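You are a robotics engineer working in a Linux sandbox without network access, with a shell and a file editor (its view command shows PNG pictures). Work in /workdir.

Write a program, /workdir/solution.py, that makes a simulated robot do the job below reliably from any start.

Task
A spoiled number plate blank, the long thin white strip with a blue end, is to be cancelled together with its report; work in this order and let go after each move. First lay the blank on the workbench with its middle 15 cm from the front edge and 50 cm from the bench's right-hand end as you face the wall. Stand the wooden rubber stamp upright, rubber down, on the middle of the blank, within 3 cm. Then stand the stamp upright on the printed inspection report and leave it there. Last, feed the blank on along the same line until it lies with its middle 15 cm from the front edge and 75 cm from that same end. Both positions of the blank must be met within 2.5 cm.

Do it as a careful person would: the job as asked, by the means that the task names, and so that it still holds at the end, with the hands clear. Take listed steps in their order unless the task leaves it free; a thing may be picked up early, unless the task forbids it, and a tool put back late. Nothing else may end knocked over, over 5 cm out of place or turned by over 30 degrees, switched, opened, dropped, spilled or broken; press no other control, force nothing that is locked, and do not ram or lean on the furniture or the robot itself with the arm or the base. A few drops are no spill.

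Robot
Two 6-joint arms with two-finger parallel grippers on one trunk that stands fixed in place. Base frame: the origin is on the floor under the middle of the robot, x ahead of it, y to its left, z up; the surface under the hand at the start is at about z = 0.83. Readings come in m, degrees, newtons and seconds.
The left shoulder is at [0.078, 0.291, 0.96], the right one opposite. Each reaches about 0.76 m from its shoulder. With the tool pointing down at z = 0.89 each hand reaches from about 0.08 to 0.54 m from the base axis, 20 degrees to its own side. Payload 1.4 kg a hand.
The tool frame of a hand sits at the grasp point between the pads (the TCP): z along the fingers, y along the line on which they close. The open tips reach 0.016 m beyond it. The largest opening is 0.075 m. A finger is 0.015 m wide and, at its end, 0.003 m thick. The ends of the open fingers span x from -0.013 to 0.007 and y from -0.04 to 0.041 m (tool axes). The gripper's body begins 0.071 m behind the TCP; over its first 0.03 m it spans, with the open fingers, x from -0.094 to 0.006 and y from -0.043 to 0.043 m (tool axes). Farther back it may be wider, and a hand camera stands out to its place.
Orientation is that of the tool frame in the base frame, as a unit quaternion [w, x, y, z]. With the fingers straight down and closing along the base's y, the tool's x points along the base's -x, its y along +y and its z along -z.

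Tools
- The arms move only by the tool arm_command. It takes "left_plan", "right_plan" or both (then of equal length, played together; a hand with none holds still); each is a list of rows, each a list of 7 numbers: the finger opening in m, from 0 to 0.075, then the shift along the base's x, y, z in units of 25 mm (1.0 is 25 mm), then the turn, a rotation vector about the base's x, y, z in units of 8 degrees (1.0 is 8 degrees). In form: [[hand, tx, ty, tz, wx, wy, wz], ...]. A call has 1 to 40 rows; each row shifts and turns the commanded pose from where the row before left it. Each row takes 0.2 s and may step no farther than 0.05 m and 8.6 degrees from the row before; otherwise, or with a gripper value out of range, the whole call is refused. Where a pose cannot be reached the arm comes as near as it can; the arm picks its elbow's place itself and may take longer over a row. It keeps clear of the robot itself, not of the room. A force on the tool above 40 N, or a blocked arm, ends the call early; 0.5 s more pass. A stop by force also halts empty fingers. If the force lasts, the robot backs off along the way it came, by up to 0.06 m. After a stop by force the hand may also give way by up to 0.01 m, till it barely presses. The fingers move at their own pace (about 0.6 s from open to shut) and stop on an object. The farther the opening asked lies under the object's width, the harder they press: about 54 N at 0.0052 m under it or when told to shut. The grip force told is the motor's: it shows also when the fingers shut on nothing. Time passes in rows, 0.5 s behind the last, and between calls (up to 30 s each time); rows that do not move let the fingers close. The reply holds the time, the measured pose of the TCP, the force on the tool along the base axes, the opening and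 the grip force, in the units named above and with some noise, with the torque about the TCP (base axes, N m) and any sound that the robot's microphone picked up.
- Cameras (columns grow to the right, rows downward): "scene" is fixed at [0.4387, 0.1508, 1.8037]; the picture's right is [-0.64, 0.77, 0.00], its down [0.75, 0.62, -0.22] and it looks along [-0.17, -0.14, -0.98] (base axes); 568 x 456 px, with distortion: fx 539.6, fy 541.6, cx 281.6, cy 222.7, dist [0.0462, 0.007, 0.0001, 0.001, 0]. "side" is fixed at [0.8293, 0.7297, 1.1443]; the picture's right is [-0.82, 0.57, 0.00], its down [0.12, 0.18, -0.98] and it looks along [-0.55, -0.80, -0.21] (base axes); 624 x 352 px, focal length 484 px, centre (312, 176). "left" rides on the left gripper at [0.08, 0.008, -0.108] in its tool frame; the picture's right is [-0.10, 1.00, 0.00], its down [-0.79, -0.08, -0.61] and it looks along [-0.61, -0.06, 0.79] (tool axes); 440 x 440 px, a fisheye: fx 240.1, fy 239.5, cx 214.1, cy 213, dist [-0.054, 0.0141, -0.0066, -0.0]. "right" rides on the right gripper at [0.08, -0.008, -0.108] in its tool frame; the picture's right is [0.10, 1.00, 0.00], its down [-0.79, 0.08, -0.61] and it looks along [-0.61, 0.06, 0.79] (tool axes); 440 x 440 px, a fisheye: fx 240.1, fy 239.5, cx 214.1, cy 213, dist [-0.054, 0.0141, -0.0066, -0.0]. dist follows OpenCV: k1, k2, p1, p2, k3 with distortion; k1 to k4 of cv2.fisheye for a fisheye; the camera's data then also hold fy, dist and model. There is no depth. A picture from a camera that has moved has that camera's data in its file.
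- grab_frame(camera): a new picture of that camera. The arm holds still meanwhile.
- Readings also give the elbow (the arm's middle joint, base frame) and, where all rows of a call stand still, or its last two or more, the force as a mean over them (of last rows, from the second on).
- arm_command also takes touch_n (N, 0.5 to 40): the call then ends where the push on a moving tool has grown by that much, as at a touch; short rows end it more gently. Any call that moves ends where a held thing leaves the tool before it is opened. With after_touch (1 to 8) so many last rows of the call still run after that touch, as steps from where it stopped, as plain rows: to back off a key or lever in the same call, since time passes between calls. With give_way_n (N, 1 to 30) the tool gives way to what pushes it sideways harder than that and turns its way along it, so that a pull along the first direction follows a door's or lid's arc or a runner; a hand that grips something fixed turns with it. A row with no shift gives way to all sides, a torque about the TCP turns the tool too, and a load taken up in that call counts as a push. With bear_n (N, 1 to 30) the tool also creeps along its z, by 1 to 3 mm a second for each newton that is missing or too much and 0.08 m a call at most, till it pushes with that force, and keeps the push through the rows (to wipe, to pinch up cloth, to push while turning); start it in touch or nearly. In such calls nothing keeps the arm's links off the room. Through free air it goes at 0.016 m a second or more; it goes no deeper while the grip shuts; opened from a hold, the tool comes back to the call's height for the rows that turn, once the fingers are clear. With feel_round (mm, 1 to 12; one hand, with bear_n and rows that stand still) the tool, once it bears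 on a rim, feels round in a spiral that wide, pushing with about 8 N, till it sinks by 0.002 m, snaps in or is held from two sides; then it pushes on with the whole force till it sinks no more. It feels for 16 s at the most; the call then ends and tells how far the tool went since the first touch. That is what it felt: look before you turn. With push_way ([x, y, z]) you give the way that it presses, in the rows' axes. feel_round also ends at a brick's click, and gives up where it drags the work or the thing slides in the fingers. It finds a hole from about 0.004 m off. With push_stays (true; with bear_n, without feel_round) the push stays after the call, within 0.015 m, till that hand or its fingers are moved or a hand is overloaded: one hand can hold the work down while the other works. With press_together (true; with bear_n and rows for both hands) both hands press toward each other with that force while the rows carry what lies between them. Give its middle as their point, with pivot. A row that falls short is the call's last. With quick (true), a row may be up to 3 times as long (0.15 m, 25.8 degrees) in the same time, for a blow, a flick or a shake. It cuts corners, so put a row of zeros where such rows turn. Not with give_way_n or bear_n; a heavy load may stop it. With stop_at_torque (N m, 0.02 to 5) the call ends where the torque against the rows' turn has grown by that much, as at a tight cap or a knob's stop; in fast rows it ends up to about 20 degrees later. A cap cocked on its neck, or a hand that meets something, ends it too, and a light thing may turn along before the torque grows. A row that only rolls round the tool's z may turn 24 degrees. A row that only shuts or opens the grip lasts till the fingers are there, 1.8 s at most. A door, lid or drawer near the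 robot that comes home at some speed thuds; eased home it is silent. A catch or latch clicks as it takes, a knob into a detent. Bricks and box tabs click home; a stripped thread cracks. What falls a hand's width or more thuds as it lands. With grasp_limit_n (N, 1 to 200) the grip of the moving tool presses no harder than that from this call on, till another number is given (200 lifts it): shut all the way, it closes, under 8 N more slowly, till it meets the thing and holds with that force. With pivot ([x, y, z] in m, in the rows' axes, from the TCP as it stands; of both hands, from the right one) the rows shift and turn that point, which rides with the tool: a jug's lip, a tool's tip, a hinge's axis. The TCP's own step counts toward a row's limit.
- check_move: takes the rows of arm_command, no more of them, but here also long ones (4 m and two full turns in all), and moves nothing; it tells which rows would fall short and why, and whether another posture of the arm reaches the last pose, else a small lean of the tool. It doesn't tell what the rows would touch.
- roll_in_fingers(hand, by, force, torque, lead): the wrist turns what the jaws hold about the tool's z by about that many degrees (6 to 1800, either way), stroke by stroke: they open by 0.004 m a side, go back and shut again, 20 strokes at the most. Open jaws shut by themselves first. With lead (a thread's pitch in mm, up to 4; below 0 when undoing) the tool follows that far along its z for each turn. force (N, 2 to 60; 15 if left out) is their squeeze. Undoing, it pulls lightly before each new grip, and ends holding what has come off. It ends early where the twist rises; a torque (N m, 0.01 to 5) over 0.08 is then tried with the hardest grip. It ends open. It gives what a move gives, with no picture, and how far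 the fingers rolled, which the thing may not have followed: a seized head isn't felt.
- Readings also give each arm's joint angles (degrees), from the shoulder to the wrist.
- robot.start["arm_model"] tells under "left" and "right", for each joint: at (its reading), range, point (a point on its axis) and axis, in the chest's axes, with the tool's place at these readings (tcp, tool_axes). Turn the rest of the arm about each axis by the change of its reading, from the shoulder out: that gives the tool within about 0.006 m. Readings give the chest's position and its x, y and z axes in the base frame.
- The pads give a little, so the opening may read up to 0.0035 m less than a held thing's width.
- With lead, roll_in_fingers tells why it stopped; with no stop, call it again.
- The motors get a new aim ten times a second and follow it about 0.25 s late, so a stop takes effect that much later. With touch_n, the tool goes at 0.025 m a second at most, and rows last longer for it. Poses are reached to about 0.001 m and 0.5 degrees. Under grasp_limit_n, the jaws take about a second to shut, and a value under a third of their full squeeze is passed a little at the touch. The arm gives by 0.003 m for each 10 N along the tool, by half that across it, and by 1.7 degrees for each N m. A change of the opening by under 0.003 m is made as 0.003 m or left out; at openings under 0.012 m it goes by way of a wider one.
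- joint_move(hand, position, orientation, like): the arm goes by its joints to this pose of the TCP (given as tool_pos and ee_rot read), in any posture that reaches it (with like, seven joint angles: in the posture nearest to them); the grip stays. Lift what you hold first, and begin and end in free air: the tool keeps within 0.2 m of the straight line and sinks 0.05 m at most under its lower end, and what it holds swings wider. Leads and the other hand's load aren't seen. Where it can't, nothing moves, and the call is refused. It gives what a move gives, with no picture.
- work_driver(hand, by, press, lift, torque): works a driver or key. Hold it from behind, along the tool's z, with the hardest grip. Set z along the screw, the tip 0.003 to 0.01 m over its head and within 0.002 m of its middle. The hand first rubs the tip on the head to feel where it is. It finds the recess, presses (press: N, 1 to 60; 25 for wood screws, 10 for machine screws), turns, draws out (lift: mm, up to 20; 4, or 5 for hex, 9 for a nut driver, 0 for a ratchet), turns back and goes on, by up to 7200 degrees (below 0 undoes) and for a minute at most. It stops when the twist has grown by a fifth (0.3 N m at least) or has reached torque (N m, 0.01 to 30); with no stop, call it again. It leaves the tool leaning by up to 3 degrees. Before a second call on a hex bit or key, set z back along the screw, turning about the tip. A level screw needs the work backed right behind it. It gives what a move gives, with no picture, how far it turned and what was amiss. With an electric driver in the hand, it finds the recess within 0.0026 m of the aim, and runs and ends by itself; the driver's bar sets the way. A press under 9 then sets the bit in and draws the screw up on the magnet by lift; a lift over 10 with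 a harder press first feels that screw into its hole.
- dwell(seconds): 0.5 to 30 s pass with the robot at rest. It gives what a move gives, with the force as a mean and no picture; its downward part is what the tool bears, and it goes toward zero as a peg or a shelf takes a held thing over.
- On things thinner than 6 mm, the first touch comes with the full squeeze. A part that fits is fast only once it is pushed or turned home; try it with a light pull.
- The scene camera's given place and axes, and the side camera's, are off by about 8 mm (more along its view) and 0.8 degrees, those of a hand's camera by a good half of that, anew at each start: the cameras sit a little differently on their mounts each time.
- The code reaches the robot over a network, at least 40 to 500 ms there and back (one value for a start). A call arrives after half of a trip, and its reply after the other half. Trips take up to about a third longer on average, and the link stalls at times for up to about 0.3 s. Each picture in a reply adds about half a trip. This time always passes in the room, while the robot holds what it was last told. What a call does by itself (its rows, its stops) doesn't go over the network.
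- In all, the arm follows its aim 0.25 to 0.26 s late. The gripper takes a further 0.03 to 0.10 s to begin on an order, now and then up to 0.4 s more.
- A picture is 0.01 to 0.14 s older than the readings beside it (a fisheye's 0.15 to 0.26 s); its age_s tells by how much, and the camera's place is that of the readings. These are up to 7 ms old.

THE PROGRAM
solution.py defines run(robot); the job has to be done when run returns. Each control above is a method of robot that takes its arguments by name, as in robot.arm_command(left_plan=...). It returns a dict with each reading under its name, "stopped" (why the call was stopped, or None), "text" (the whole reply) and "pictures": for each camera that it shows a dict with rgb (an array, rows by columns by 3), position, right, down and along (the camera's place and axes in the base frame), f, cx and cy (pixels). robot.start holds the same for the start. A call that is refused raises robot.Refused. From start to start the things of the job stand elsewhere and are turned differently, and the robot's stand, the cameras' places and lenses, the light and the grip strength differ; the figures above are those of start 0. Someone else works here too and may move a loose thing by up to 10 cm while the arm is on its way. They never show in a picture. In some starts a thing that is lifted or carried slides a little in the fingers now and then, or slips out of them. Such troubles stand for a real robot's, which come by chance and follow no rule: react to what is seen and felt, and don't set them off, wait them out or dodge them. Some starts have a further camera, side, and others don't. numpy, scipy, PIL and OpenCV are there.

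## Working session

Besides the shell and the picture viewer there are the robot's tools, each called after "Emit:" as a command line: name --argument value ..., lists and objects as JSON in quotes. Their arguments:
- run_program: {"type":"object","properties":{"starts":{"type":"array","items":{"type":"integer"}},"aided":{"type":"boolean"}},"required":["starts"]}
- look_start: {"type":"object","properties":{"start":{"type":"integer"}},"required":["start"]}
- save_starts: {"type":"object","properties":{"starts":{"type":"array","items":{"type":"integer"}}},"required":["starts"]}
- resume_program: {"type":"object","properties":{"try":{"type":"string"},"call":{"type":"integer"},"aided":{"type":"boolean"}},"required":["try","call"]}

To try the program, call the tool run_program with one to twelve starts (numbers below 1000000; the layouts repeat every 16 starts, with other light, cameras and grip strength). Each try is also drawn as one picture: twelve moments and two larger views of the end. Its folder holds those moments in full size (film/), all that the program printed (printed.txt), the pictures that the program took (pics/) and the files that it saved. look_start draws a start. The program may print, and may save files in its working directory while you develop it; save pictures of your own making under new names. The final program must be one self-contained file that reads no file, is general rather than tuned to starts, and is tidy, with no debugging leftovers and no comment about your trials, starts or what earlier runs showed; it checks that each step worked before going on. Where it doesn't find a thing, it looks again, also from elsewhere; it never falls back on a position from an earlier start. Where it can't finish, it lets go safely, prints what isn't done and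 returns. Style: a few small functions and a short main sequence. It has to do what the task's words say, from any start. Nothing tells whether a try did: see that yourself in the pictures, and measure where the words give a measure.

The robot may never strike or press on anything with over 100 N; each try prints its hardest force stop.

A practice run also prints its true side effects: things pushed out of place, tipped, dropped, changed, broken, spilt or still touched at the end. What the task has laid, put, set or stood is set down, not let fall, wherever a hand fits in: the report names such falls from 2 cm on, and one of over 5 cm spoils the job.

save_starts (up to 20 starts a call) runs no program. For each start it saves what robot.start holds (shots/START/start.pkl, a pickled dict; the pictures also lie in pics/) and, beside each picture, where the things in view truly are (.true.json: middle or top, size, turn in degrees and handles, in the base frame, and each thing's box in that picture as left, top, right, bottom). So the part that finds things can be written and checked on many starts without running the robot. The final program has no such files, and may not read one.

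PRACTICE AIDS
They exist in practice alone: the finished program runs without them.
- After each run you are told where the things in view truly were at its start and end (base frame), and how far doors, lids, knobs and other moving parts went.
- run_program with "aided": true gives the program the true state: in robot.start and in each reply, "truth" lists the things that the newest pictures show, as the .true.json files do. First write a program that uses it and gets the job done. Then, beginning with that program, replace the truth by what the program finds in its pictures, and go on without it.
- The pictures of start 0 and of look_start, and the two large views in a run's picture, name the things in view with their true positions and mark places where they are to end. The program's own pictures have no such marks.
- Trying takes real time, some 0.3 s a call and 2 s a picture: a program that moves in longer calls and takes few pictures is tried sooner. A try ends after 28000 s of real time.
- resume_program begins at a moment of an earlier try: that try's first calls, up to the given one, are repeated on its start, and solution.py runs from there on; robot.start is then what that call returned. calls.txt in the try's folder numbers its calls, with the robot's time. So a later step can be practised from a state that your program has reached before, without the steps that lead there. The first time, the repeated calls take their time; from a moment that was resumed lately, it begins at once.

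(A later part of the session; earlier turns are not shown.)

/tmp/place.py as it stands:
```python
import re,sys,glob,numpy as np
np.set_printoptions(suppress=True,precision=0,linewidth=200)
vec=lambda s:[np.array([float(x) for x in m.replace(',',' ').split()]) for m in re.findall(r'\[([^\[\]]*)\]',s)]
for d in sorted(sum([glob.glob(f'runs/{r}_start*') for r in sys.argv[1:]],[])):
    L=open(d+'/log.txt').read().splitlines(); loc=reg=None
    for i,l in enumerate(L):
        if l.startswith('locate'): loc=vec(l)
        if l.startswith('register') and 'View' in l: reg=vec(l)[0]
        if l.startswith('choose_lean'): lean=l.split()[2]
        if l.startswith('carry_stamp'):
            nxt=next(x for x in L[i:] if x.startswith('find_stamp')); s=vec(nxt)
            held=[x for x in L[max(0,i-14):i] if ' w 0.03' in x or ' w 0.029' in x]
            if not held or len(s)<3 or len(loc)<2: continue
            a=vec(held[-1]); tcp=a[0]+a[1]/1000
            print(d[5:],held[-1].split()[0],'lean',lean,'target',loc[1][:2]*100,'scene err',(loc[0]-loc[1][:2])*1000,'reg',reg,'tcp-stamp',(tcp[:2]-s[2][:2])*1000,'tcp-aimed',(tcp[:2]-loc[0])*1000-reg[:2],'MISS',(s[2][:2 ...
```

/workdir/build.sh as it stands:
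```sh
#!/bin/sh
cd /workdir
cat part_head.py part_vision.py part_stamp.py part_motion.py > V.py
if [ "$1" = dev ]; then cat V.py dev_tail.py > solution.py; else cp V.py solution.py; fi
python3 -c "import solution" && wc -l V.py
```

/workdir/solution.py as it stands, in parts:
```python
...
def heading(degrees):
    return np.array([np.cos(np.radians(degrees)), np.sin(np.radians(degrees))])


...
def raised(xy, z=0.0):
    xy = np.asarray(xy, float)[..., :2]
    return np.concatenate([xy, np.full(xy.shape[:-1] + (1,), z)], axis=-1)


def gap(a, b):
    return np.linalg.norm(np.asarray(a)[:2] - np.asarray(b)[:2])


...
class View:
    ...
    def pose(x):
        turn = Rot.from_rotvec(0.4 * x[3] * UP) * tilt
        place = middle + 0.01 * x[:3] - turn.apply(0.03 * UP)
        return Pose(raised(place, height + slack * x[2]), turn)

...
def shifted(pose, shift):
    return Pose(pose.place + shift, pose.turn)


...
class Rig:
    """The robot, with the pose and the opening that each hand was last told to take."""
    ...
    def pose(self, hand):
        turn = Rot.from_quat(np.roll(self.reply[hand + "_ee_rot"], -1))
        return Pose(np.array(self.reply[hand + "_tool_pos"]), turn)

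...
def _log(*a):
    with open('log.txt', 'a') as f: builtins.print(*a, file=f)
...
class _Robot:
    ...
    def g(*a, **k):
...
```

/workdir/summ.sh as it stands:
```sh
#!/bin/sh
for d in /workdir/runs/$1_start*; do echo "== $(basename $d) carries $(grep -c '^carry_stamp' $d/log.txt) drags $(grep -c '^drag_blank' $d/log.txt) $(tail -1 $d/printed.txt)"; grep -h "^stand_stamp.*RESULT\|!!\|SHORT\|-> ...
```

Emit:
run_program --starts '[36,37,38,39,40,41,42,43,44,45,46,47]' --aided true

```text
start 36: the program ran to its end; ended at 194 s after 143 calls; force stops 0; side effects: none; picture: runs/013_start36/film.png
truly, at the start (base frame, m): plate blank middle [0.405, -0.027, 0.831], turned -90.0 degrees; workbench top top [0.655, 0.1, 0.83], turned -90.0 degrees; rubber stamp middle [0.533, 0.205, 0.869], turned -90.0 degrees; report sheet middle [0.68, -0.12, 0.83], its own corners [[0.572, -0.267, 0.83], [0.782, -0.27, 0.831], [0.788, 0.026, 0.831], [0.578, 0.03, 0.83]], 100% lying open; workbench drawer lock middle [0.332, 0.172, 0.69], turned to 90.0 degrees (shut 0.0, open 90.0); pen middle [0.595, 0.15, 0.834], turned -85.0 degrees; workbench right drawer middle [0.51, -0.125, 0.654], slid to 0.0 (shut 0.0, open 0.44); car key middle [0.646, -0.333, 0.837], turned -10.0 degrees
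truly, at the end (base frame, m): plate blank middle [0.444, 0.05, 0.831], turned -89.0 degrees; workbench top top [0.655, 0.1, 0.83], turned -90.0 degrees; rubber stamp middle [0.676, -0.12, 0.869], turned -131.0 degrees; report sheet middle [0.68, -0.12, 0.83], its own corners [[0.572, -0.267, 0.83], [0.782, -0.271, 0.831], [0.788, 0.026, 0.831], [0.578, 0.03, 0.83]], 100% lying open; computer power key middle [0.642, -0.445, 0.989], slid to -0.0 (shut 0.0, open 0.004); knee pad middle [0.12, 0.775, 0.855]; socket middle [0.62, -0.57, 0.849], turned -90.0 degrees; tread gauge middle [0.614, 0.61, 0.836], turned -60.0 degrees; socket middle [0.62, -0.63, 0.849], turned -70.0 degrees
truly, parts that move: workbench drawer lock turns from 0 (shut) to 90 (open) degrees: 90 at the start, 90 to 90 on the way, 90 at the end; workbench right drawer slides from 0 (shut) to 440 (open) mm: 0 at the start, 0 to 0 on the way, 0 at the end; computer power key slides from 0 (shut) to 4 (open) mm: -0 at the start, -0 to -0 on the way, -0 at the end; workbench left drawer slides from 0 (shut) to 440 (open) mm: 0 at the start, 0 to 0 on the way, 0 at the end; sanitiser pump slides from 0 (shut) to 13 (open) mm: -0 at the start, -0 to -0 on the way, -0 at the end; remote power key slides from 0 (shut) to 4 (open) mm: -0 at the start, -0 to -0 on the way, -0 at the end
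Done.

start 37: the program ran to its end; ended at 151 s after 124 calls; force stops 0; side effects: none; picture: runs/013_start37/film.png
truly, at the start (base frame, m): plate blank middle [0.494, -0.041, 0.831], turned -90.0 degrees; workbench top top [0.705, 0.1, 0.83], turned -90.0 degrees; rubber stamp middle [0.507, 0.326, 0.869], turned -90.0 degrees; report sheet middle [0.73, -0.12, 0.83], its own corners [[0.622, -0.267, 0.83], [0.832, -0.27, 0.831], [0.838, 0.026, 0.831], [0.628, 0.03, 0.83]], 100% lying open; workbench drawer lock middle [0.382, 0.172, 0.69], turned to 90.0 degrees (shut 0.0, open 90.0); pen middle [0.645, 0.15, 0.834], turned -85.0 degrees; workbench right drawer middle [0.56, -0.125, 0.654], slid to 0.0 (shut 0.0, open 0.44)
truly, at the end (base frame, m): plate blank middle [0.495, 0.051, 0.831], turned -90.0 degrees; workbench top top [0.705, 0.1, 0.83], turned -90.0 degrees; rubber stamp middle [0.696, -0.13, 0.869], turned -141.0 degrees; report sheet middle [0.73, -0.12, 0.83], its own corners [[0.622, -0.267, 0.83], [0.832, -0.27, 0.831], [0.838, 0.026, 0.831], [0.628, 0.03, 0.83]], 100% lying open; valve cap middle [0.0, 0.585, 0.842], turned -90.0 degrees; knee pad middle [0.17, 0.775, 0.855]; spanner middle [0.102, 0.603, 0.644], turned -2.0 degrees; socket middle [0.67, -0.57, 0.849], turned -90.0 degrees
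truly, parts that move: workbench drawer lock turns from 0 (shut) to 90 (open) degrees: 90 at the start, 90 to 90 on the way, 90 at the end; workbench right drawer slides from 0 (shut) to 440 (open) mm: 0 at the start, 0 to 0 on the way, 0 at the end; computer power key slides from 0 (shut) to 4 (open) mm: -0 at the start, -0 to -0 on the way, -0 at the end; sanitiser pump slides from 0 (shut) to 13 (open) mm: -0 at the start, -0 to -0 on the way, -0 at the end; workbench left drawer slides from 0 (shut) to 440 (open) mm: 0 at the start, 0 to 0 on the way, 0 at the end; remote power key slides from 0 (shut) to 4 (open) mm: -0 at the start, -0 to -0 on the way, -0 at the end; workbench right door turns from 0 (shut) to 105 (open) degrees: 0 at the start, 0 to 0 on the way, 0 at the end
Done.

start 38: the program ran to its end; ended at 143 s after 106 calls; force stops 0; side effects: none; picture: runs/013_start38/film.png
truly, at the start (base frame, m): plate blank middle [0.546, -0.118, 0.831], turned -90.0 degrees; workbench top top [0.705, 0.1, 0.83], turned -90.0 degrees; rubber stamp middle [0.603, 0.258, 0.869], turned -90.0 degrees; report sheet middle [0.73, -0.12, 0.83], its own corners [[0.622, -0.267, 0.83], [0.832, -0.27, 0.831], [0.838, 0.026, 0.831], [0.628, 0.03, 0.83]], 100% lying open; workbench drawer lock middle [0.382, 0.172, 0.69], turned to 90.0 degrees (shut 0.0, open 90.0); pen middle [0.645, 0.15, 0.834], turned -85.0 degrees
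truly, at the end (base frame, m): plate blank middle [0.49, 0.052, 0.831], turned -91.0 degrees; workbench top top [0.705, 0.1, 0.83], turned -90.0 degrees; rubber stamp middle [0.708, -0.121, 0.869], turned -129.0 degrees; report sheet middle [0.73, -0.12, 0.83], its own corners [[0.622, -0.267, 0.83], [0.832, -0.27, 0.831], [0.838, 0.027, 0.831], [0.628, 0.03, 0.83]], 100% lying open; computer power key middle [0.692, -0.445, 0.989], slid to -0.0 (shut 0.0, open 0.004)
truly, parts that move: workbench drawer lock turns from 0 (shut) to 90 (open) degrees: 90 at the start, 90 to 90 on the way, 90 at the end; computer power key slides from 0 (shut) to 4 (open) mm: -0 at the start, -0 to -0 on the way, -0 at the end; sanitiser pump slides from 0 (shut) to 13 (open) mm: -0 at the start, -0 to -0 on the way, -0 at the end; workbench right drawer slides from 0 (shut) to 440 (open) mm: 0 at the start, 0 to 0 on the way, 0 at the end; remote power key slides from 0 (shut) to 4 (open) mm: -0 at the start, -0 to -0 on the way, -0 at the end; workbench right door turns from 0 (shut) to 105 (open) degrees: 0 at the start, 0 to 0 on the way, 0 at the end
Done.

start 39: the program ran to its end; ended at 176 s after 149 calls; force stops 0; side effects: none; picture: runs/013_start39/film.png
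truly, at the start (base frame, m): plate blank middle [0.41, -0.076, 0.831], turned -90.0 degrees; workbench top top [0.705, 0.1, 0.83], turned -90.0 degrees; rubber stamp middle [0.497, 0.236, 0.869], turned -90.0 degrees; report sheet middle [0.73, -0.12, 0.83], its own corners [[0.622, -0.267, 0.83], [0.832, -0.27, 0.831], [0.838, 0.026, 0.831], [0.628, 0.03, 0.83]], 100% lying open; workbench drawer lock middle [0.382, 0.172, 0.69], turned to 90.0 degrees (shut 0.0, open 90.0); pen middle [0.645, 0.15, 0.834], turned -85.0 degrees; computer power key middle [0.692, -0.445, 0.989], slid to -0.0 (shut 0.0, open 0.004)
truly, at the end (base frame, m): plate blank middle [0.492, 0.048, 0.831], turned -90.0 degrees; workbench top top [0.705, 0.1, 0.83], turned -90.0 degrees; rubber stamp middle [0.707, -0.13, 0.869], turned -127.0 degrees; report sheet middle [0.73, -0.121, 0.83], its own corners [[0.623, -0.267, 0.83], [0.833, -0.271, 0.831], [0.837, 0.026, 0.831], [0.627, 0.029, 0.83]], 100% lying open; socket middle [0.67, -0.57, 0.849], turned -90.0 degrees
truly, parts that move: workbench drawer lock turns from 0 (shut) to 90 (open) degrees: 90 at the start, 90 to 90 on the way, 90 at the end; computer power key slides from 0 (shut) to 4 (open) mm: -0 at the start, -0 to -0 on the way, -0 at the end; workbench right drawer slides from 0 (shut) to 440 (open) mm: 0 at the start, 0 to 0 on the way, 0 at the end; workbench left drawer slides from 0 (shut) to 440 (open) mm: 0 at the start, 0 to 0 on the way, 0 at the end; workbench right door turns from 0 (shut) to 105 (open) degrees: 0 at the start, 0 to 0 on the way, 0 at the end; sanitiser pump slides from 0 (shut) to 13 (open) mm: -0 at the start, -0 to -0 on the way, -0 at the end; remote power key slides from 0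 (shut) to 4 (open) mm: -0 at the start, -0 to -0 on the way, -0 at the end
Done.

start 40: the program ran to its end; ended at 264 s after 177 calls; force stops 0; side effects: none; picture: runs/013_start40/film.png
truly, at the start (base frame, m): plate blank middle [0.445, 0.06, 0.831], turned -90.0 degrees; workbench top top [0.705, 0.1, 0.83], turned -90.0 degrees; rubber stamp middle [0.538, 0.372, 0.869], turned -90.0 degrees; report sheet middle [0.73, -0.12, 0.83], its own corners [[0.622, -0.267, 0.83], [0.832, -0.27, 0.831], [0.838, 0.026, 0.831], [0.628, 0.03, 0.83]], 100% lying open; workbench drawer lock middle [0.382, 0.172, 0.69], turned to 90.0 degrees (shut 0.0, open 90.0); pen middle [0.645, 0.15, 0.834], turned -85.0 degrees
truly, at the end (base frame, m): plate blank middle [0.487, 0.057, 0.831], turned -90.0 degrees; workbench top top [0.705, 0.1, 0.83], turned -90.0 degrees; rubber stamp middle [0.704, -0.125, 0.869], turned -148.0 degrees; report sheet middle [0.73, -0.12, 0.83], its own corners [[0.622, -0.267, 0.83], [0.832, -0.271, 0.831], [0.838, 0.026, 0.831], [0.628, 0.03, 0.83]], 100% lying open; computer power key middle [0.692, -0.445, 0.989], slid to -0.0 (shut 0.0, open 0.004); spanner middle [0.102, 0.603, 0.644], turned -2.0 degrees
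truly, parts that move: workbench drawer lock turns from 0 (shut) to 90 (open) degrees: 90 at the start, 90 to 90 on the way, 90 at the end; computer power key slides from 0 (shut) to 4 (open) mm: -0 at the start, -0 to -0 on the way, -0 at the end; workbench right drawer slides from 0 (shut) to 440 (open) mm: 0 at the start, 0 to 0 on the way, 0 at the end; workbench left drawer slides from 0 (shut) to 440 (open) mm: 0 at the start, 0 to 0 on the way, 0 at the end; remote power key slides from 0 (shut) to 4 (open) mm: -0 at the start, -0 to -0 on the way, -0 at the end; workbench right door turns from 0 (shut) to 105 (open) degrees: 0 at the start, 0 to 0 on the way, 0 at the end; sanitiser pump slides from 0 (shut) to 13 (open) mm: -0 at the start, -0 to -0 on the way, -0 at the end
Done.

start 41: the program ran to its end; ended at 186 s after 131 calls; force stops 0; side effects: none; picture: runs/013_start41/film.png
truly, at the start (base frame, m): plate blank middle [0.402, 0.103, 0.831], turned -90.0 degrees; workbench top top [0.655, 0.15, 0.83], turned -90.0 degrees; rubber stamp middle [0.619, 0.409, 0.869], turned -90.0 degrees; report sheet middle [0.68, -0.07, 0.83], its own corners [[0.572, -0.217, 0.83], [0.782, -0.22, 0.831], [0.788, 0.077, 0.831], [0.578, 0.08, 0.83]], 100% lying open; workbench drawer lock middle [0.332, 0.222, 0.69], turned to 90.0 degrees (shut 0.0, open 90.0); pen middle [0.595, 0.2, 0.834], turned -85.0 degrees; diagnostic adapter middle [0.69, 0.22, 0.855], turned -82.0 degrees; workbench right drawer middle [0.51, -0.075, 0.654], slid to 0.0 (shut 0.0, open 0.44)
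truly, at the end (base frame, m): plate blank middle [0.439, 0.103, 0.831], turned -89.0 degrees; workbench top top [0.655, 0.15, 0.83], turned -90.0 degrees; rubber stamp middle [0.68, -0.068, 0.869], turned -151.0 degrees; report sheet middle [0.68, -0.07, 0.83], its own corners [[0.573, -0.217, 0.83], [0.782, -0.22, 0.831], [0.787, 0.077, 0.831], [0.577, 0.08, 0.83]], 100% lying open; computer power key middle [0.642, -0.395, 0.989], slid to -0.0 (shut 0.0, open 0.004); socket middle [0.62, -0.52, 0.849], turned -90.0 degrees; socket middle [0.62, -0.58, 0.849], turned -70.0 degrees; knee pad middle [0.12, 0.825, 0.855]; tread gauge middle [0.614, 0.66, 0.836], turned -60.0 degrees
truly, parts that move: workbench drawer lock turns from 0 (shut) to 90 (open) degrees: 90 at the start, 90 to 90 on the way, 90 at the end; workbench right drawer slides from 0 (shut) to 440 (open) mm: 0 at the start, 0 to 0 on the way, 0 at the end; computer power key slides from 0 (shut) to 4 (open) mm: -0 at the start, -0 to -0 on the way, -0 at the end; workbench left drawer slides from 0 (shut) to 440 (open) mm: 0 at the start, 0 to 0 on the way, 0 at the end; remote power key slides from 0 (shut) to 4 (open) mm: -0 at the start, -0 to -0 on the way, -0 at the end; sanitiser pump slides from 0 (shut) to 13 (open) mm: -0 at the start, -0 to -0 on the way, -0 at the end
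Done.

start 42: the program ran to its end; ended at 187 s after 148 calls; force stops 0; side effects: none; picture: runs/013_start42/film.png
truly, at the start (base frame, m): plate blank middle [0.345, -0.084, 0.831], turned -90.0 degrees; workbench top top [0.655, 0.15, 0.83], turned -90.0 degrees; rubber stamp middle [0.527, 0.192, 0.869], turned -90.0 degrees; report sheet middle [0.68, -0.07, 0.83], its own corners [[0.572, -0.217, 0.83], [0.782, -0.22, 0.831], [0.788, 0.076, 0.831], [0.578, 0.08, 0.83]], 100% lying open; workbench drawer lock middle [0.332, 0.222, 0.69], turned to 90.0 degrees (shut 0.0, open 90.0); pen middle [0.595, 0.2, 0.834], turned -85.0 degrees; workbench right drawer middle [0.51, -0.075, 0.654], slid to 0.0 (shut 0.0, open 0.44); car key middle [0.646, -0.283, 0.837], turned -10.0 degrees; diagnostic adapter middle [0.69, 0.22, 0.855], turned -82.0 degrees; computer power key middle [0.642, -0.395, 0.989], slid to -0.0 (shut 0.0, open 0.004)
truly, at the end (base frame, m): plate blank middle [0.447, 0.103, 0.831], turned -90.0 degrees; workbench top top [0.655, 0.15, 0.83], turned -90.0 degrees; rubber stamp middle [0.674, -0.069, 0.869], turned -128.0 degrees; report sheet middle [0.68, -0.07, 0.83], its own corners [[0.572, -0.217, 0.83], [0.782, -0.22, 0.831], [0.788, 0.077, 0.831], [0.578, 0.08, 0.83]], 100% lying open; computer power key middle [0.642, -0.395, 0.989], slid to -0.0 (shut 0.0, open 0.004); socket middle [0.62, -0.52, 0.849], turned -90.0 degrees; socket middle [0.62, -0.58, 0.849], turned -70.0 degrees; tread gauge middle [0.614, 0.66, 0.836], turned -60.0 degrees; socket middle [0.68, -0.52, 0.849], turned -50.0 degrees
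truly, parts that move: workbench drawer lock turns from 0 (shut) to 90 (open) degrees: 90 at the start, 90 to 90 on the way, 90 at the end; workbench right drawer slides from 0 (shut) to 440 (open) mm: 0 at the start, 0 to 0 on the way, 0 at the end; computer power key slides from 0 (shut) to 4 (open) mm: -0 at the start, -0 to -0 on the way, -0 at the end; workbench left drawer slides from 0 (shut) to 440 (open) mm: 0 at the start, 0 to 0 on the way, 0 at the end; sanitiser pump slides from 0 (shut) to 13 (open) mm: -0 at the start, -0 to -0 on the way, -0 at the end; remote power key slides from 0 (shut) to 4 (open) mm: -0 at the start, -0 to -0 on the way, -0 at the end
Done.

start 43: the program ran to its end; ended at 183 s after 157 calls; force stops 0; side effects: none; picture: runs/013_start43/film.png
truly, at the start (base frame, m): plate blank middle [0.369, -0.077, 0.831], turned -90.0 degrees; workbench top top [0.655, 0.1, 0.83], turned -90.0 degrees; rubber stamp middle [0.638, 0.259, 0.869], turned -90.0 degrees; report sheet middle [0.68, -0.12, 0.83], its own corners [[0.572, -0.267, 0.83], [0.782, -0.27, 0.831], [0.788, 0.026, 0.831], [0.578, 0.03, 0.83]], 100% lying open; workbench drawer lock middle [0.332, 0.172, 0.69], turned to 90.0 degrees (shut 0.0, open 90.0); pen middle [0.595, 0.15, 0.834], turned -85.0 degrees; diagnostic adapter middle [0.69, 0.17, 0.855], turned -82.0 degrees; car key middle [0.646, -0.333, 0.837], turned -10.0 degrees; workbench right drawer middle [0.51, -0.125, 0.654], slid to 0.0 (shut 0.0, open 0.44); computer power key middle [0.642, -0.445, 0.989], slid to -0.0 (shut 0.0, open 0.004)
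truly, at the end (base frame, m): plate blank middle [0.446, 0.051, 0.831], turned -91.0 degrees; workbench top top [0.655, 0.1, 0.83], turned -90.0 degrees; rubber stamp middle [0.68, -0.123, 0.869], turned -136.0 degrees; report sheet middle [0.68, -0.12, 0.83], its own corners [[0.573, -0.267, 0.83], [0.782, -0.27, 0.831], [0.787, 0.027, 0.831], [0.578, 0.03, 0.83]], 100% lying open; computer power key middle [0.642, -0.445, 0.989], slid to -0.0 (shut 0.0, open 0.004); socket middle [0.62, -0.57, 0.849], turned -90.0 degrees; tread gauge middle [0.614, 0.61, 0.836], turned -60.0 degrees; socket middle [0.62, -0.63, 0.849], turned -70.0 degrees; car key middle [0.646, -0.333, 0.837], turned -10.0 degrees
truly, parts that move: workbench drawer lock turns from 0 (shut) to 90 (open) degrees: 90 at the start, 90 to 90 on the way, 90 at the end; workbench right drawer slides from 0 (shut) to 440 (open) mm: 0 at the start, 0 to 0 on the way, 0 at the end; computer power key slides from 0 (shut) to 4 (open) mm: -0 at the start, -0 to -0 on the way, -0 at the end; workbench left drawer slides from 0 (shut) to 440 (open) mm: 0 at the start, 0 to 0 on the way, 0 at the end; workbench right door turns from 0 (shut) to 105 (open) degrees: 0 at the start, 0 to 0 on the way, 0 at the end; sanitiser pump slides from 0 (shut) to 13 (open) mm: -0 at the start, -0 to -0 on the way, -0 at the end; remote power key slides from 0 (shut) to 4 (open) mm: -0 at the start, -0 to -0 on the way, -0 at the end
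Done.

start 44: the program ran to its end; ended at 141 s after 109 calls; force stops 0; side effects: none; picture: runs/013_start44/film.png
truly, at the start (base frame, m): plate blank middle [0.435, -0.041, 0.831], turned -90.0 degrees; workbench top top [0.655, 0.15, 0.83], turned -90.0 degrees; rubber stamp middle [0.505, 0.251, 0.869], turned -90.0 degrees; report sheet middle [0.68, -0.07, 0.83], its own corners [[0.572, -0.217, 0.83], [0.782, -0.22, 0.831], [0.788, 0.076, 0.831], [0.578, 0.08, 0.83]], 100% lying open; workbench drawer lock middle [0.332, 0.222, 0.69], turned to 90.0 degrees (shut 0.0, open 90.0); pen middle [0.595, 0.2, 0.834], turned -85.0 degrees; computer power key middle [0.642, -0.395, 0.989], slid to -0.0 (shut 0.0, open 0.004); socket middle [0.62, -0.52, 0.849], turned -90.0 degrees; socket middle [0.62, -0.58, 0.849], turned -70.0 degrees; diagnostic adapter middle [0.69, 0.22, 0.855], turned -82.0 degrees; socket middle [0.68, -0.52, 0.849], turned -50.0 degrees
truly, at the end (base frame, m): plate blank middle [0.442, 0.106, 0.831], turned -90.0 degrees; workbench top top [0.655, 0.15, 0.83], turned -90.0 degrees; rubber stamp middle [0.67, -0.072, 0.869], turned -133.0 degrees; report sheet middle [0.68, -0.07, 0.83], its own corners [[0.572, -0.217, 0.83], [0.782, -0.22, 0.831], [0.788, 0.076, 0.831], [0.578, 0.08, 0.83]], 100% lying open; computer power key middle [0.642, -0.395, 0.989], slid to -0.0 (shut 0.0, open 0.004); socket middle [0.62, -0.52, 0.849], turned -90.0 degrees; socket middle [0.62, -0.58, 0.849], turned -70.0 degrees; tread gauge middle [0.614, 0.66, 0.836], turned -60.0 degrees
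truly, parts that move: workbench drawer lock turns from 0 (shut) to 90 (open) degrees: 90 at the start, 90 to 90 on the way, 90 at the end; computer power key slides from 0 (shut) to 4 (open) mm: -0 at the start, -0 to -0 on the way, -0 at the end; workbench left drawer slides from 0 (shut) to 440 (open) mm: 0 at the start, 0 to 0 on the way, 0 at the end; workbench right drawer slides from 0 (shut) to 440 (open) mm: 0 at the start, 0 to 0 on the way, 0 at the end; sanitiser pump slides from 0 (shut) to 13 (open) mm: -0 at the start, -0 to -0 on the way, -0 at the end; remote power key slides from 0 (shut) to 4 (open) mm: -0 at the start, -0 to -0 on the way, -0 at the end
Done.

start 45: the program ran to its end; ended at 148 s after 124 calls; force stops 0; side effects: none; picture: runs/013_start45/film.png
truly, at the start (base frame, m): plate blank middle [0.416, 0.059, 0.831], turned -90.0 degrees; workbench top top [0.655, 0.15, 0.83], turned -90.0 degrees; rubber stamp middle [0.537, 0.205, 0.869], turned -90.0 degrees; report sheet middle [0.68, -0.07, 0.83], its own corners [[0.572, -0.217, 0.83], [0.782, -0.22, 0.831], [0.788, 0.076, 0.831], [0.578, 0.08, 0.83]], 100% lying open; workbench drawer lock middle [0.332, 0.222, 0.69], turned to 90.0 degrees (shut 0.0, open 90.0); pen middle [0.595, 0.2, 0.834], turned -85.0 degrees; diagnostic adapter middle [0.69, 0.22, 0.855], turned -82.0 degrees; workbench right drawer middle [0.51, -0.075, 0.654], slid to 0.0 (shut 0.0, open 0.44)
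truly, at the end (base frame, m): plate blank middle [0.447, 0.099, 0.831], turned -91.0 degrees; workbench top top [0.655, 0.15, 0.83], turned -90.0 degrees; rubber stamp middle [0.68, -0.07, 0.869], turned -128.0 degrees; report sheet middle [0.68, -0.07, 0.83], its own corners [[0.572, -0.217, 0.83], [0.782, -0.22, 0.831], [0.788, 0.077, 0.831], [0.578, 0.08, 0.83]], 100% lying open; computer power key middle [0.642, -0.395, 0.989], slid to -0.0 (shut 0.0, open 0.004); socket middle [0.62, -0.52, 0.849], turned -90.0 degrees; socket middle [0.62, -0.58, 0.849], turned -70.0 degrees; socket middle [0.68, -0.52, 0.849], turned -50.0 degrees
truly, parts that move: workbench drawer lock turns from 0 (shut) to 90 (open) degrees: 90 at the start, 90 to 90 on the way, 90 at the end; workbench right drawer slides from 0 (shut) to 440 (open) mm: 0 at the start, 0 to 0 on the way, 0 at the end; computer power key slides from 0 (shut) to 4 (open) mm: -0 at the start, -0 to -0 on the way, -0 at the end; workbench left drawer slides from 0 (shut) to 440 (open) mm: 0 at the start, 0 to 0 on the way, 0 at the end; sanitiser pump slides from 0 (shut) to 13 (open) mm: -0 at the start, -0 to -0 on the way, -0 at the end; remote power key slides from 0 (shut) to 4 (open) mm: -0 at the start, -0 to -0 on the way, -0 at the end
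Done.

start 46: the program ran to its end; ended at 130 s after 107 calls; force stops 0; side effects: none; picture: runs/013_start46/film.png
truly, at the start (base frame, m): plate blank middle [0.418, -0.173, 0.831], turned -90.0 degrees; workbench top top [0.705, 0.1, 0.83], turned -90.0 degrees; rubber stamp middle [0.487, 0.267, 0.869], turned -90.0 degrees; report sheet middle [0.73, -0.12, 0.83], its own corners [[0.622, -0.267, 0.83], [0.832, -0.27, 0.831], [0.838, 0.026, 0.831], [0.628, 0.03, 0.83]], 100% lying open; workbench drawer lock middle [0.382, 0.172, 0.69], turned to 90.0 degrees (shut 0.0, open 90.0); pen middle [0.645, 0.15, 0.834], turned -85.0 degrees; workbench right drawer middle [0.56, -0.125, 0.654], slid to 0.0 (shut 0.0, open 0.44)
truly, at the end (base frame, m): plate blank middle [0.487, 0.051, 0.831], turned -90.0 degrees; workbench top top [0.705, 0.1, 0.83], turned -90.0 degrees; rubber stamp middle [0.703, -0.129, 0.869], turned -133.0 degrees; report sheet middle [0.73, -0.12, 0.83], its own corners [[0.622, -0.267, 0.83], [0.832, -0.27, 0.831], [0.838, 0.026, 0.831], [0.628, 0.03, 0.83]], 100% lying open; knee pad middle [0.17, 0.775, 0.855]; computer power key middle [0.692, -0.445, 0.989], slid to -0.0 (shut 0.0, open 0.004); spanner middle [0.102, 0.603, 0.644], turned -2.0 degrees
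truly, parts that move: workbench drawer lock turns from 0 (shut) to 90 (open) degrees: 90 at the start, 90 to 90 on the way, 90 at the end; workbench right drawer slides from 0 (shut) to 440 (open) mm: 0 at the start, 0 to 0 on the way, 0 at the end; computer power key slides from 0 (shut) to 4 (open) mm: -0 at the start, -0 to -0 on the way, -0 at the end; sanitiser pump slides from 0 (shut) to 13 (open) mm: -0 at the start, -0 to -0 on the way, -0 at the end
Done.

start 47: the program ran to its end; ended at 189 s after 148 calls; force stops 0; side effects: none; picture: runs/013_start47/film.png
truly, at the start (base frame, m): plate blank middle [0.472, -0.108, 0.831], turned -90.0 degrees; workbench top top [0.705, 0.1, 0.83], turned -90.0 degrees; rubber stamp middle [0.638, 0.297, 0.869], turned -90.0 degrees; report sheet middle [0.73, -0.12, 0.83], its own corners [[0.622, -0.267, 0.83], [0.832, -0.27, 0.831], [0.838, 0.026, 0.831], [0.628, 0.03, 0.83]], 100% lying open; workbench drawer lock middle [0.382, 0.172, 0.69], turned to 90.0 degrees (shut 0.0, open 90.0); workbench right drawer middle [0.56, -0.125, 0.654], slid to 0.0 (shut 0.0, open 0.44); pen middle [0.645, 0.15, 0.834], turned -85.0 degrees
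truly, at the end (base frame, m): plate blank middle [0.493, 0.057, 0.831], turned -89.0 degrees; workbench top top [0.705, 0.1, 0.83], turned -90.0 degrees; rubber stamp middle [0.698, -0.128, 0.869], turned -134.0 degrees; report sheet middle [0.73, -0.12, 0.83], its own corners [[0.622, -0.267, 0.83], [0.832, -0.27, 0.831], [0.838, 0.026, 0.831], [0.628, 0.03, 0.83]], 100% lying open; spanner middle [0.102, 0.603, 0.644], turned -2.0 degrees; socket middle [0.67, -0.57, 0.849], turned -90.0 degrees
truly, parts that move: workbench drawer lock turns from 0 (shut) to 90 (open) degrees: 90 at the start, 90 to 90 on the way, 90 at the end; workbench right drawer slides from 0 (shut) to 440 (open) mm: 0 at the start, 0 to 0 on the way, 0 at the end; computer power key slides from 0 (shut) to 4 (open) mm: -0 at the start, -0 to -0 on the way, -0 at the end; sanitiser pump slides from 0 (shut) to 13 (open) mm: -0 at the start, -0 to -0 on the way, -0 at the end; remote power key slides from 0 (shut) to 4 (open) mm: -0 at the start, -0 to -0 on the way, -0 at the end
Done.
```

```bash
cd /workdir && ./summ.sh 013; python3 /tmp/place.py 013 | grep " l " | sed 's/scene err.*MISS/MISS/' | cut -c1-90; grep -h "^fit" runs/013*/log.txt | awk 'NR%2==0' | sed 's/.*in tool//; s/lean.*//' | tr -d '\n'
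```

```text
== 013_start36 carries 2 drags 4 Done.
stand_stamp [0.152 0.504] s-b [0.002 0.001] s-r [-0.236 -0.075]
stand_stamp [0.154 0.75 ] s-b [ 0.232 -0.17 ] s-r [-0.004  0.   ]
== 013_start37 carries 2 drags 3 Done.
stand_stamp [0.158 0.508] s-b [-0.007 -0.007] s-r [-0.239 -0.079]
stand_stamp [0.155 0.751] s-b [ 0.201 -0.181] s-r [-0.034 -0.01 ]
== 013_start38 carries 2 drags 2 Done.
stand_stamp [0.152 0.502] s-b [-0.002 -0.003] s-r [-0.24  -0.081]
stand_stamp [0.15  0.752] s-b [ 0.218 -0.173] s-r [-0.022 -0.001]
== 013_start39 carries 2 drags 4 Done.
stand_stamp [0.152 0.502] s-b [0.001 0.002] s-r [-0.237 -0.076]
stand_stamp [0.152 0.748] s-b [ 0.215 -0.178] s-r [-0.023 -0.009]
== 013_start40 carries 3 drags 4 Done.
stand_stamp [0.157 0.504] s-b [-0.003 -0.002] s-r [-0.236 -0.078]
stand_stamp [0.147 0.757] s-b [ 0.217 -0.182] s-r [-0.026 -0.005]
== 013_start41 carries 2 drags 3 Done.
stand_stamp [0.15  0.498] s-b [-0.003 -0.001] s-r [-0.243 -0.083]
stand_stamp [0.149 0.753] s-b [ 0.241 -0.171] s-r [0.    0.002]
== 013_start42 carries 2 drags 4 Done.
stand_stamp [0.151 0.5  ] s-b [0.007 0.005] s-r [-0.232 -0.075]
stand_stamp [0.157 0.753] s-b [ 0.227 -0.172] s-r [-0.006  0.001]
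== 013_start43 carries 2 drags 4 Done.
stand_stamp [0.153 0.506] s-b [ 0.005 -0.002] s-r [-0.232 -0.076]
stand_stamp [0.156 0.751] s-b [ 0.234 -0.174] s-r [ 0.    -0.003]
== 013_start44 carries 2 drags 2 Done.
stand_stamp [0.152 0.502] s-b [0.005 0.   ] s-r [-0.233 -0.078]
stand_stamp [0.152 0.756] s-b [ 0.228 -0.178] s-r [-0.01  -0.002]
== 013_start45 carries 2 drags 3 Done.
stand_stamp [0.155 0.499] s-b [-0.007 -0.001] s-r [-0.242 -0.082]
stand_stamp [0.157 0.749] s-b [ 0.233 -0.169] s-r [0. 0.]
== 013_start46 carries 2 drags 2 Done.
stand_stamp [0.154 0.499] s-b [0.004 0.006] s-r [-0.232 -0.075]
stand_stamp [0.147 0.751] s-b [ 0.216 -0.18 ] s-r [-0.027 -0.009]
== 013_start47 carries 2 drags 4 Done.
stand_stamp [0.157 0.507] s-b [0.002 0.002] s-r [-0.231 -0.071]
stand_stamp [0.153 0.757] s-b [ 0.205 -0.185] s-r [-0.032 -0.008]
013_start37 l lean 56 target [ 50. -19.] MISS [-7. -7.] stamp-rect scene err [-1. -2.]
013_start38 l lean 54 target [ 49. -20.] MISS [-2. -3.] stamp-rect scene err [0. 1.]
013_start39 l lean 56 target [ 49. -20.] MISS [1. 2.] stamp-rect scene err [ 1. -1.]
013_start40 l lean 56 target [ 50. -20.] MISS [ 5. 22.] stamp-rect scene err [1. 2.]
013_start41 l lean 40 target [ 44. -15.] MISS [-3. -1.] stamp-rect scene err [1. 1.]
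013_start42 l lean 42 target [ 44. -15.] MISS [7. 5.] stamp-rect scene err [1. 1.]
013_start43 l lean 49 target [ 44. -19.] MISS [ 5. -2.] stamp-rect scene err [ 1. -0.]
013_start44 l lean 39 target [ 44. -15.] MISS [5. 0.] stamp-rect scene err [-1. -2.]
013_start45 l lean 40 target [ 44. -15.] MISS [-7. -1.] stamp-rect scene err [1. 1.]
013_start46 l lean 56 target [ 49. -20.] MISS [4. 6.] stamp-rect scene err [ 1. -1.]
013_start47 l lean 56 target [ 50. -19.] MISS [2. 2.] stamp-rect scene err [ 1. -0.]
 [  3.8  -1.9 -12.1]  [-7.5  0.2  0.4]  [-0.7 -2.3 -3.1]  [  0.2   1.6 -10.5]  [-10.7  -2.4   4.3]  [-8.3  1.9  8.9]  [ 1.3 -1.3 -7.7]  [-9.6  2.3 17.5]  [ 0.6  2.3 -6.2]  [-4.5  0.2 -9.9]  [-6.2  0.7 -4.4]  [-2.6 -0.6 -3.3]  [-6.7  1.4  7.1]  [ 1.  -0.2 -8. ]  [ 0.7 -0.4 -5.6]  [ 1.5  0.5 -5. ]  [  2.7  -0.2 -12.6]  [-7.4  0.6 -0.6]  [-8.3  0.6  6.4]  [ 0.5 -1.3 -4.3]  [  3.    1.  -13.9]  [-1.  -0.9 -4. ]  [-4.9  1.1 -4.9]  [-1.8  1.2 -0.9]  [  1.6   0.8 -12. ] 
```

```bash
cd /workdir && grep -h TRUE runs/01[23]*/log.txt | awk '{print $2,$3}' | sort | uniq -c; cat > stress_tail.py <<'EOF'

# ---- stress: scrambled layout, stale positions, drops
_S = dict(rng=None, drops=0, stale=0)
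_m2 = Rig.move
def _m3(s, goals, step=0.03, **o):
    (h, g), *rest = goals.items()
    if not rest and s.opening[h] == 0 and _S['drops'] and gap(g.place, s.aim[h].place) > 0.1 and _S['rng'].random() < 0.6:
        _S['drops'] -= 1
        n = int(gap(g.place, s.aim[h].place) / step) + 1; k = int(_S['rng'].integers(1, n))
        row = s.row(h, s.aim[h], g, n)
        s.reply = s.robot.arm_command(**{h + '_plan': [row] * k + [[0.036] + row[1:]] * min(3, n - k)})
        s.aim[h] = s.pose(h); s.opening[h] = 0.036
        s.reply = dict(s.reply, **{h + '_grip_width': 0.0})
        _log('  !! DROP', h, k, n, s.pose(h).place, s.reply['stopped'])
        return False
    return _m2(s, goals, step, **o)
Rig.move = _m3
_tb = touch_blank
def touch_blank(rig, blank, goal):
    if _S['stale'] and _S['rng'].random() < 0.5:
        _S['stale'] -= 1; d = heading(_S['rng'].uniform(0, 360)) * _S['rng'].uniform(0.04, 0.1)
        _log('  !! STALE blank', d); blank.centre[:] += d
    return _tb(rig, blank, goal)
_cs = carry_stamp
def carry_stamp(rig, edge, hand, stamp, target):
    if _S['stale'] and _S['rng'].random() < 0.5:
        _S['stale'] -= 1; d = heading(_S['rng'].uniform(0, 360)) * 0.1
        _log('  !! STALE stamp', d); stamp = shifted(stamp, raised(d))
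    return _cs(rig, edge, hand, stamp, target)
_run2 = _run
def _run(robot):
    rng = _S['rng'] = np.random.default_rng(int(abs(robot.start['left_tool_pos'][0] * 1e4 + robot.start['right_tool_pos'][1] * 1e6)))
    _S.update(drops=2, stale=2)
    _run2(robot)
EOF
./build.sh dev && cat stress_tail.py >> solution.py && python3 -c "import solution"
```

```text
    154 plate blank
    217 rubber stamp
751 V.py
```

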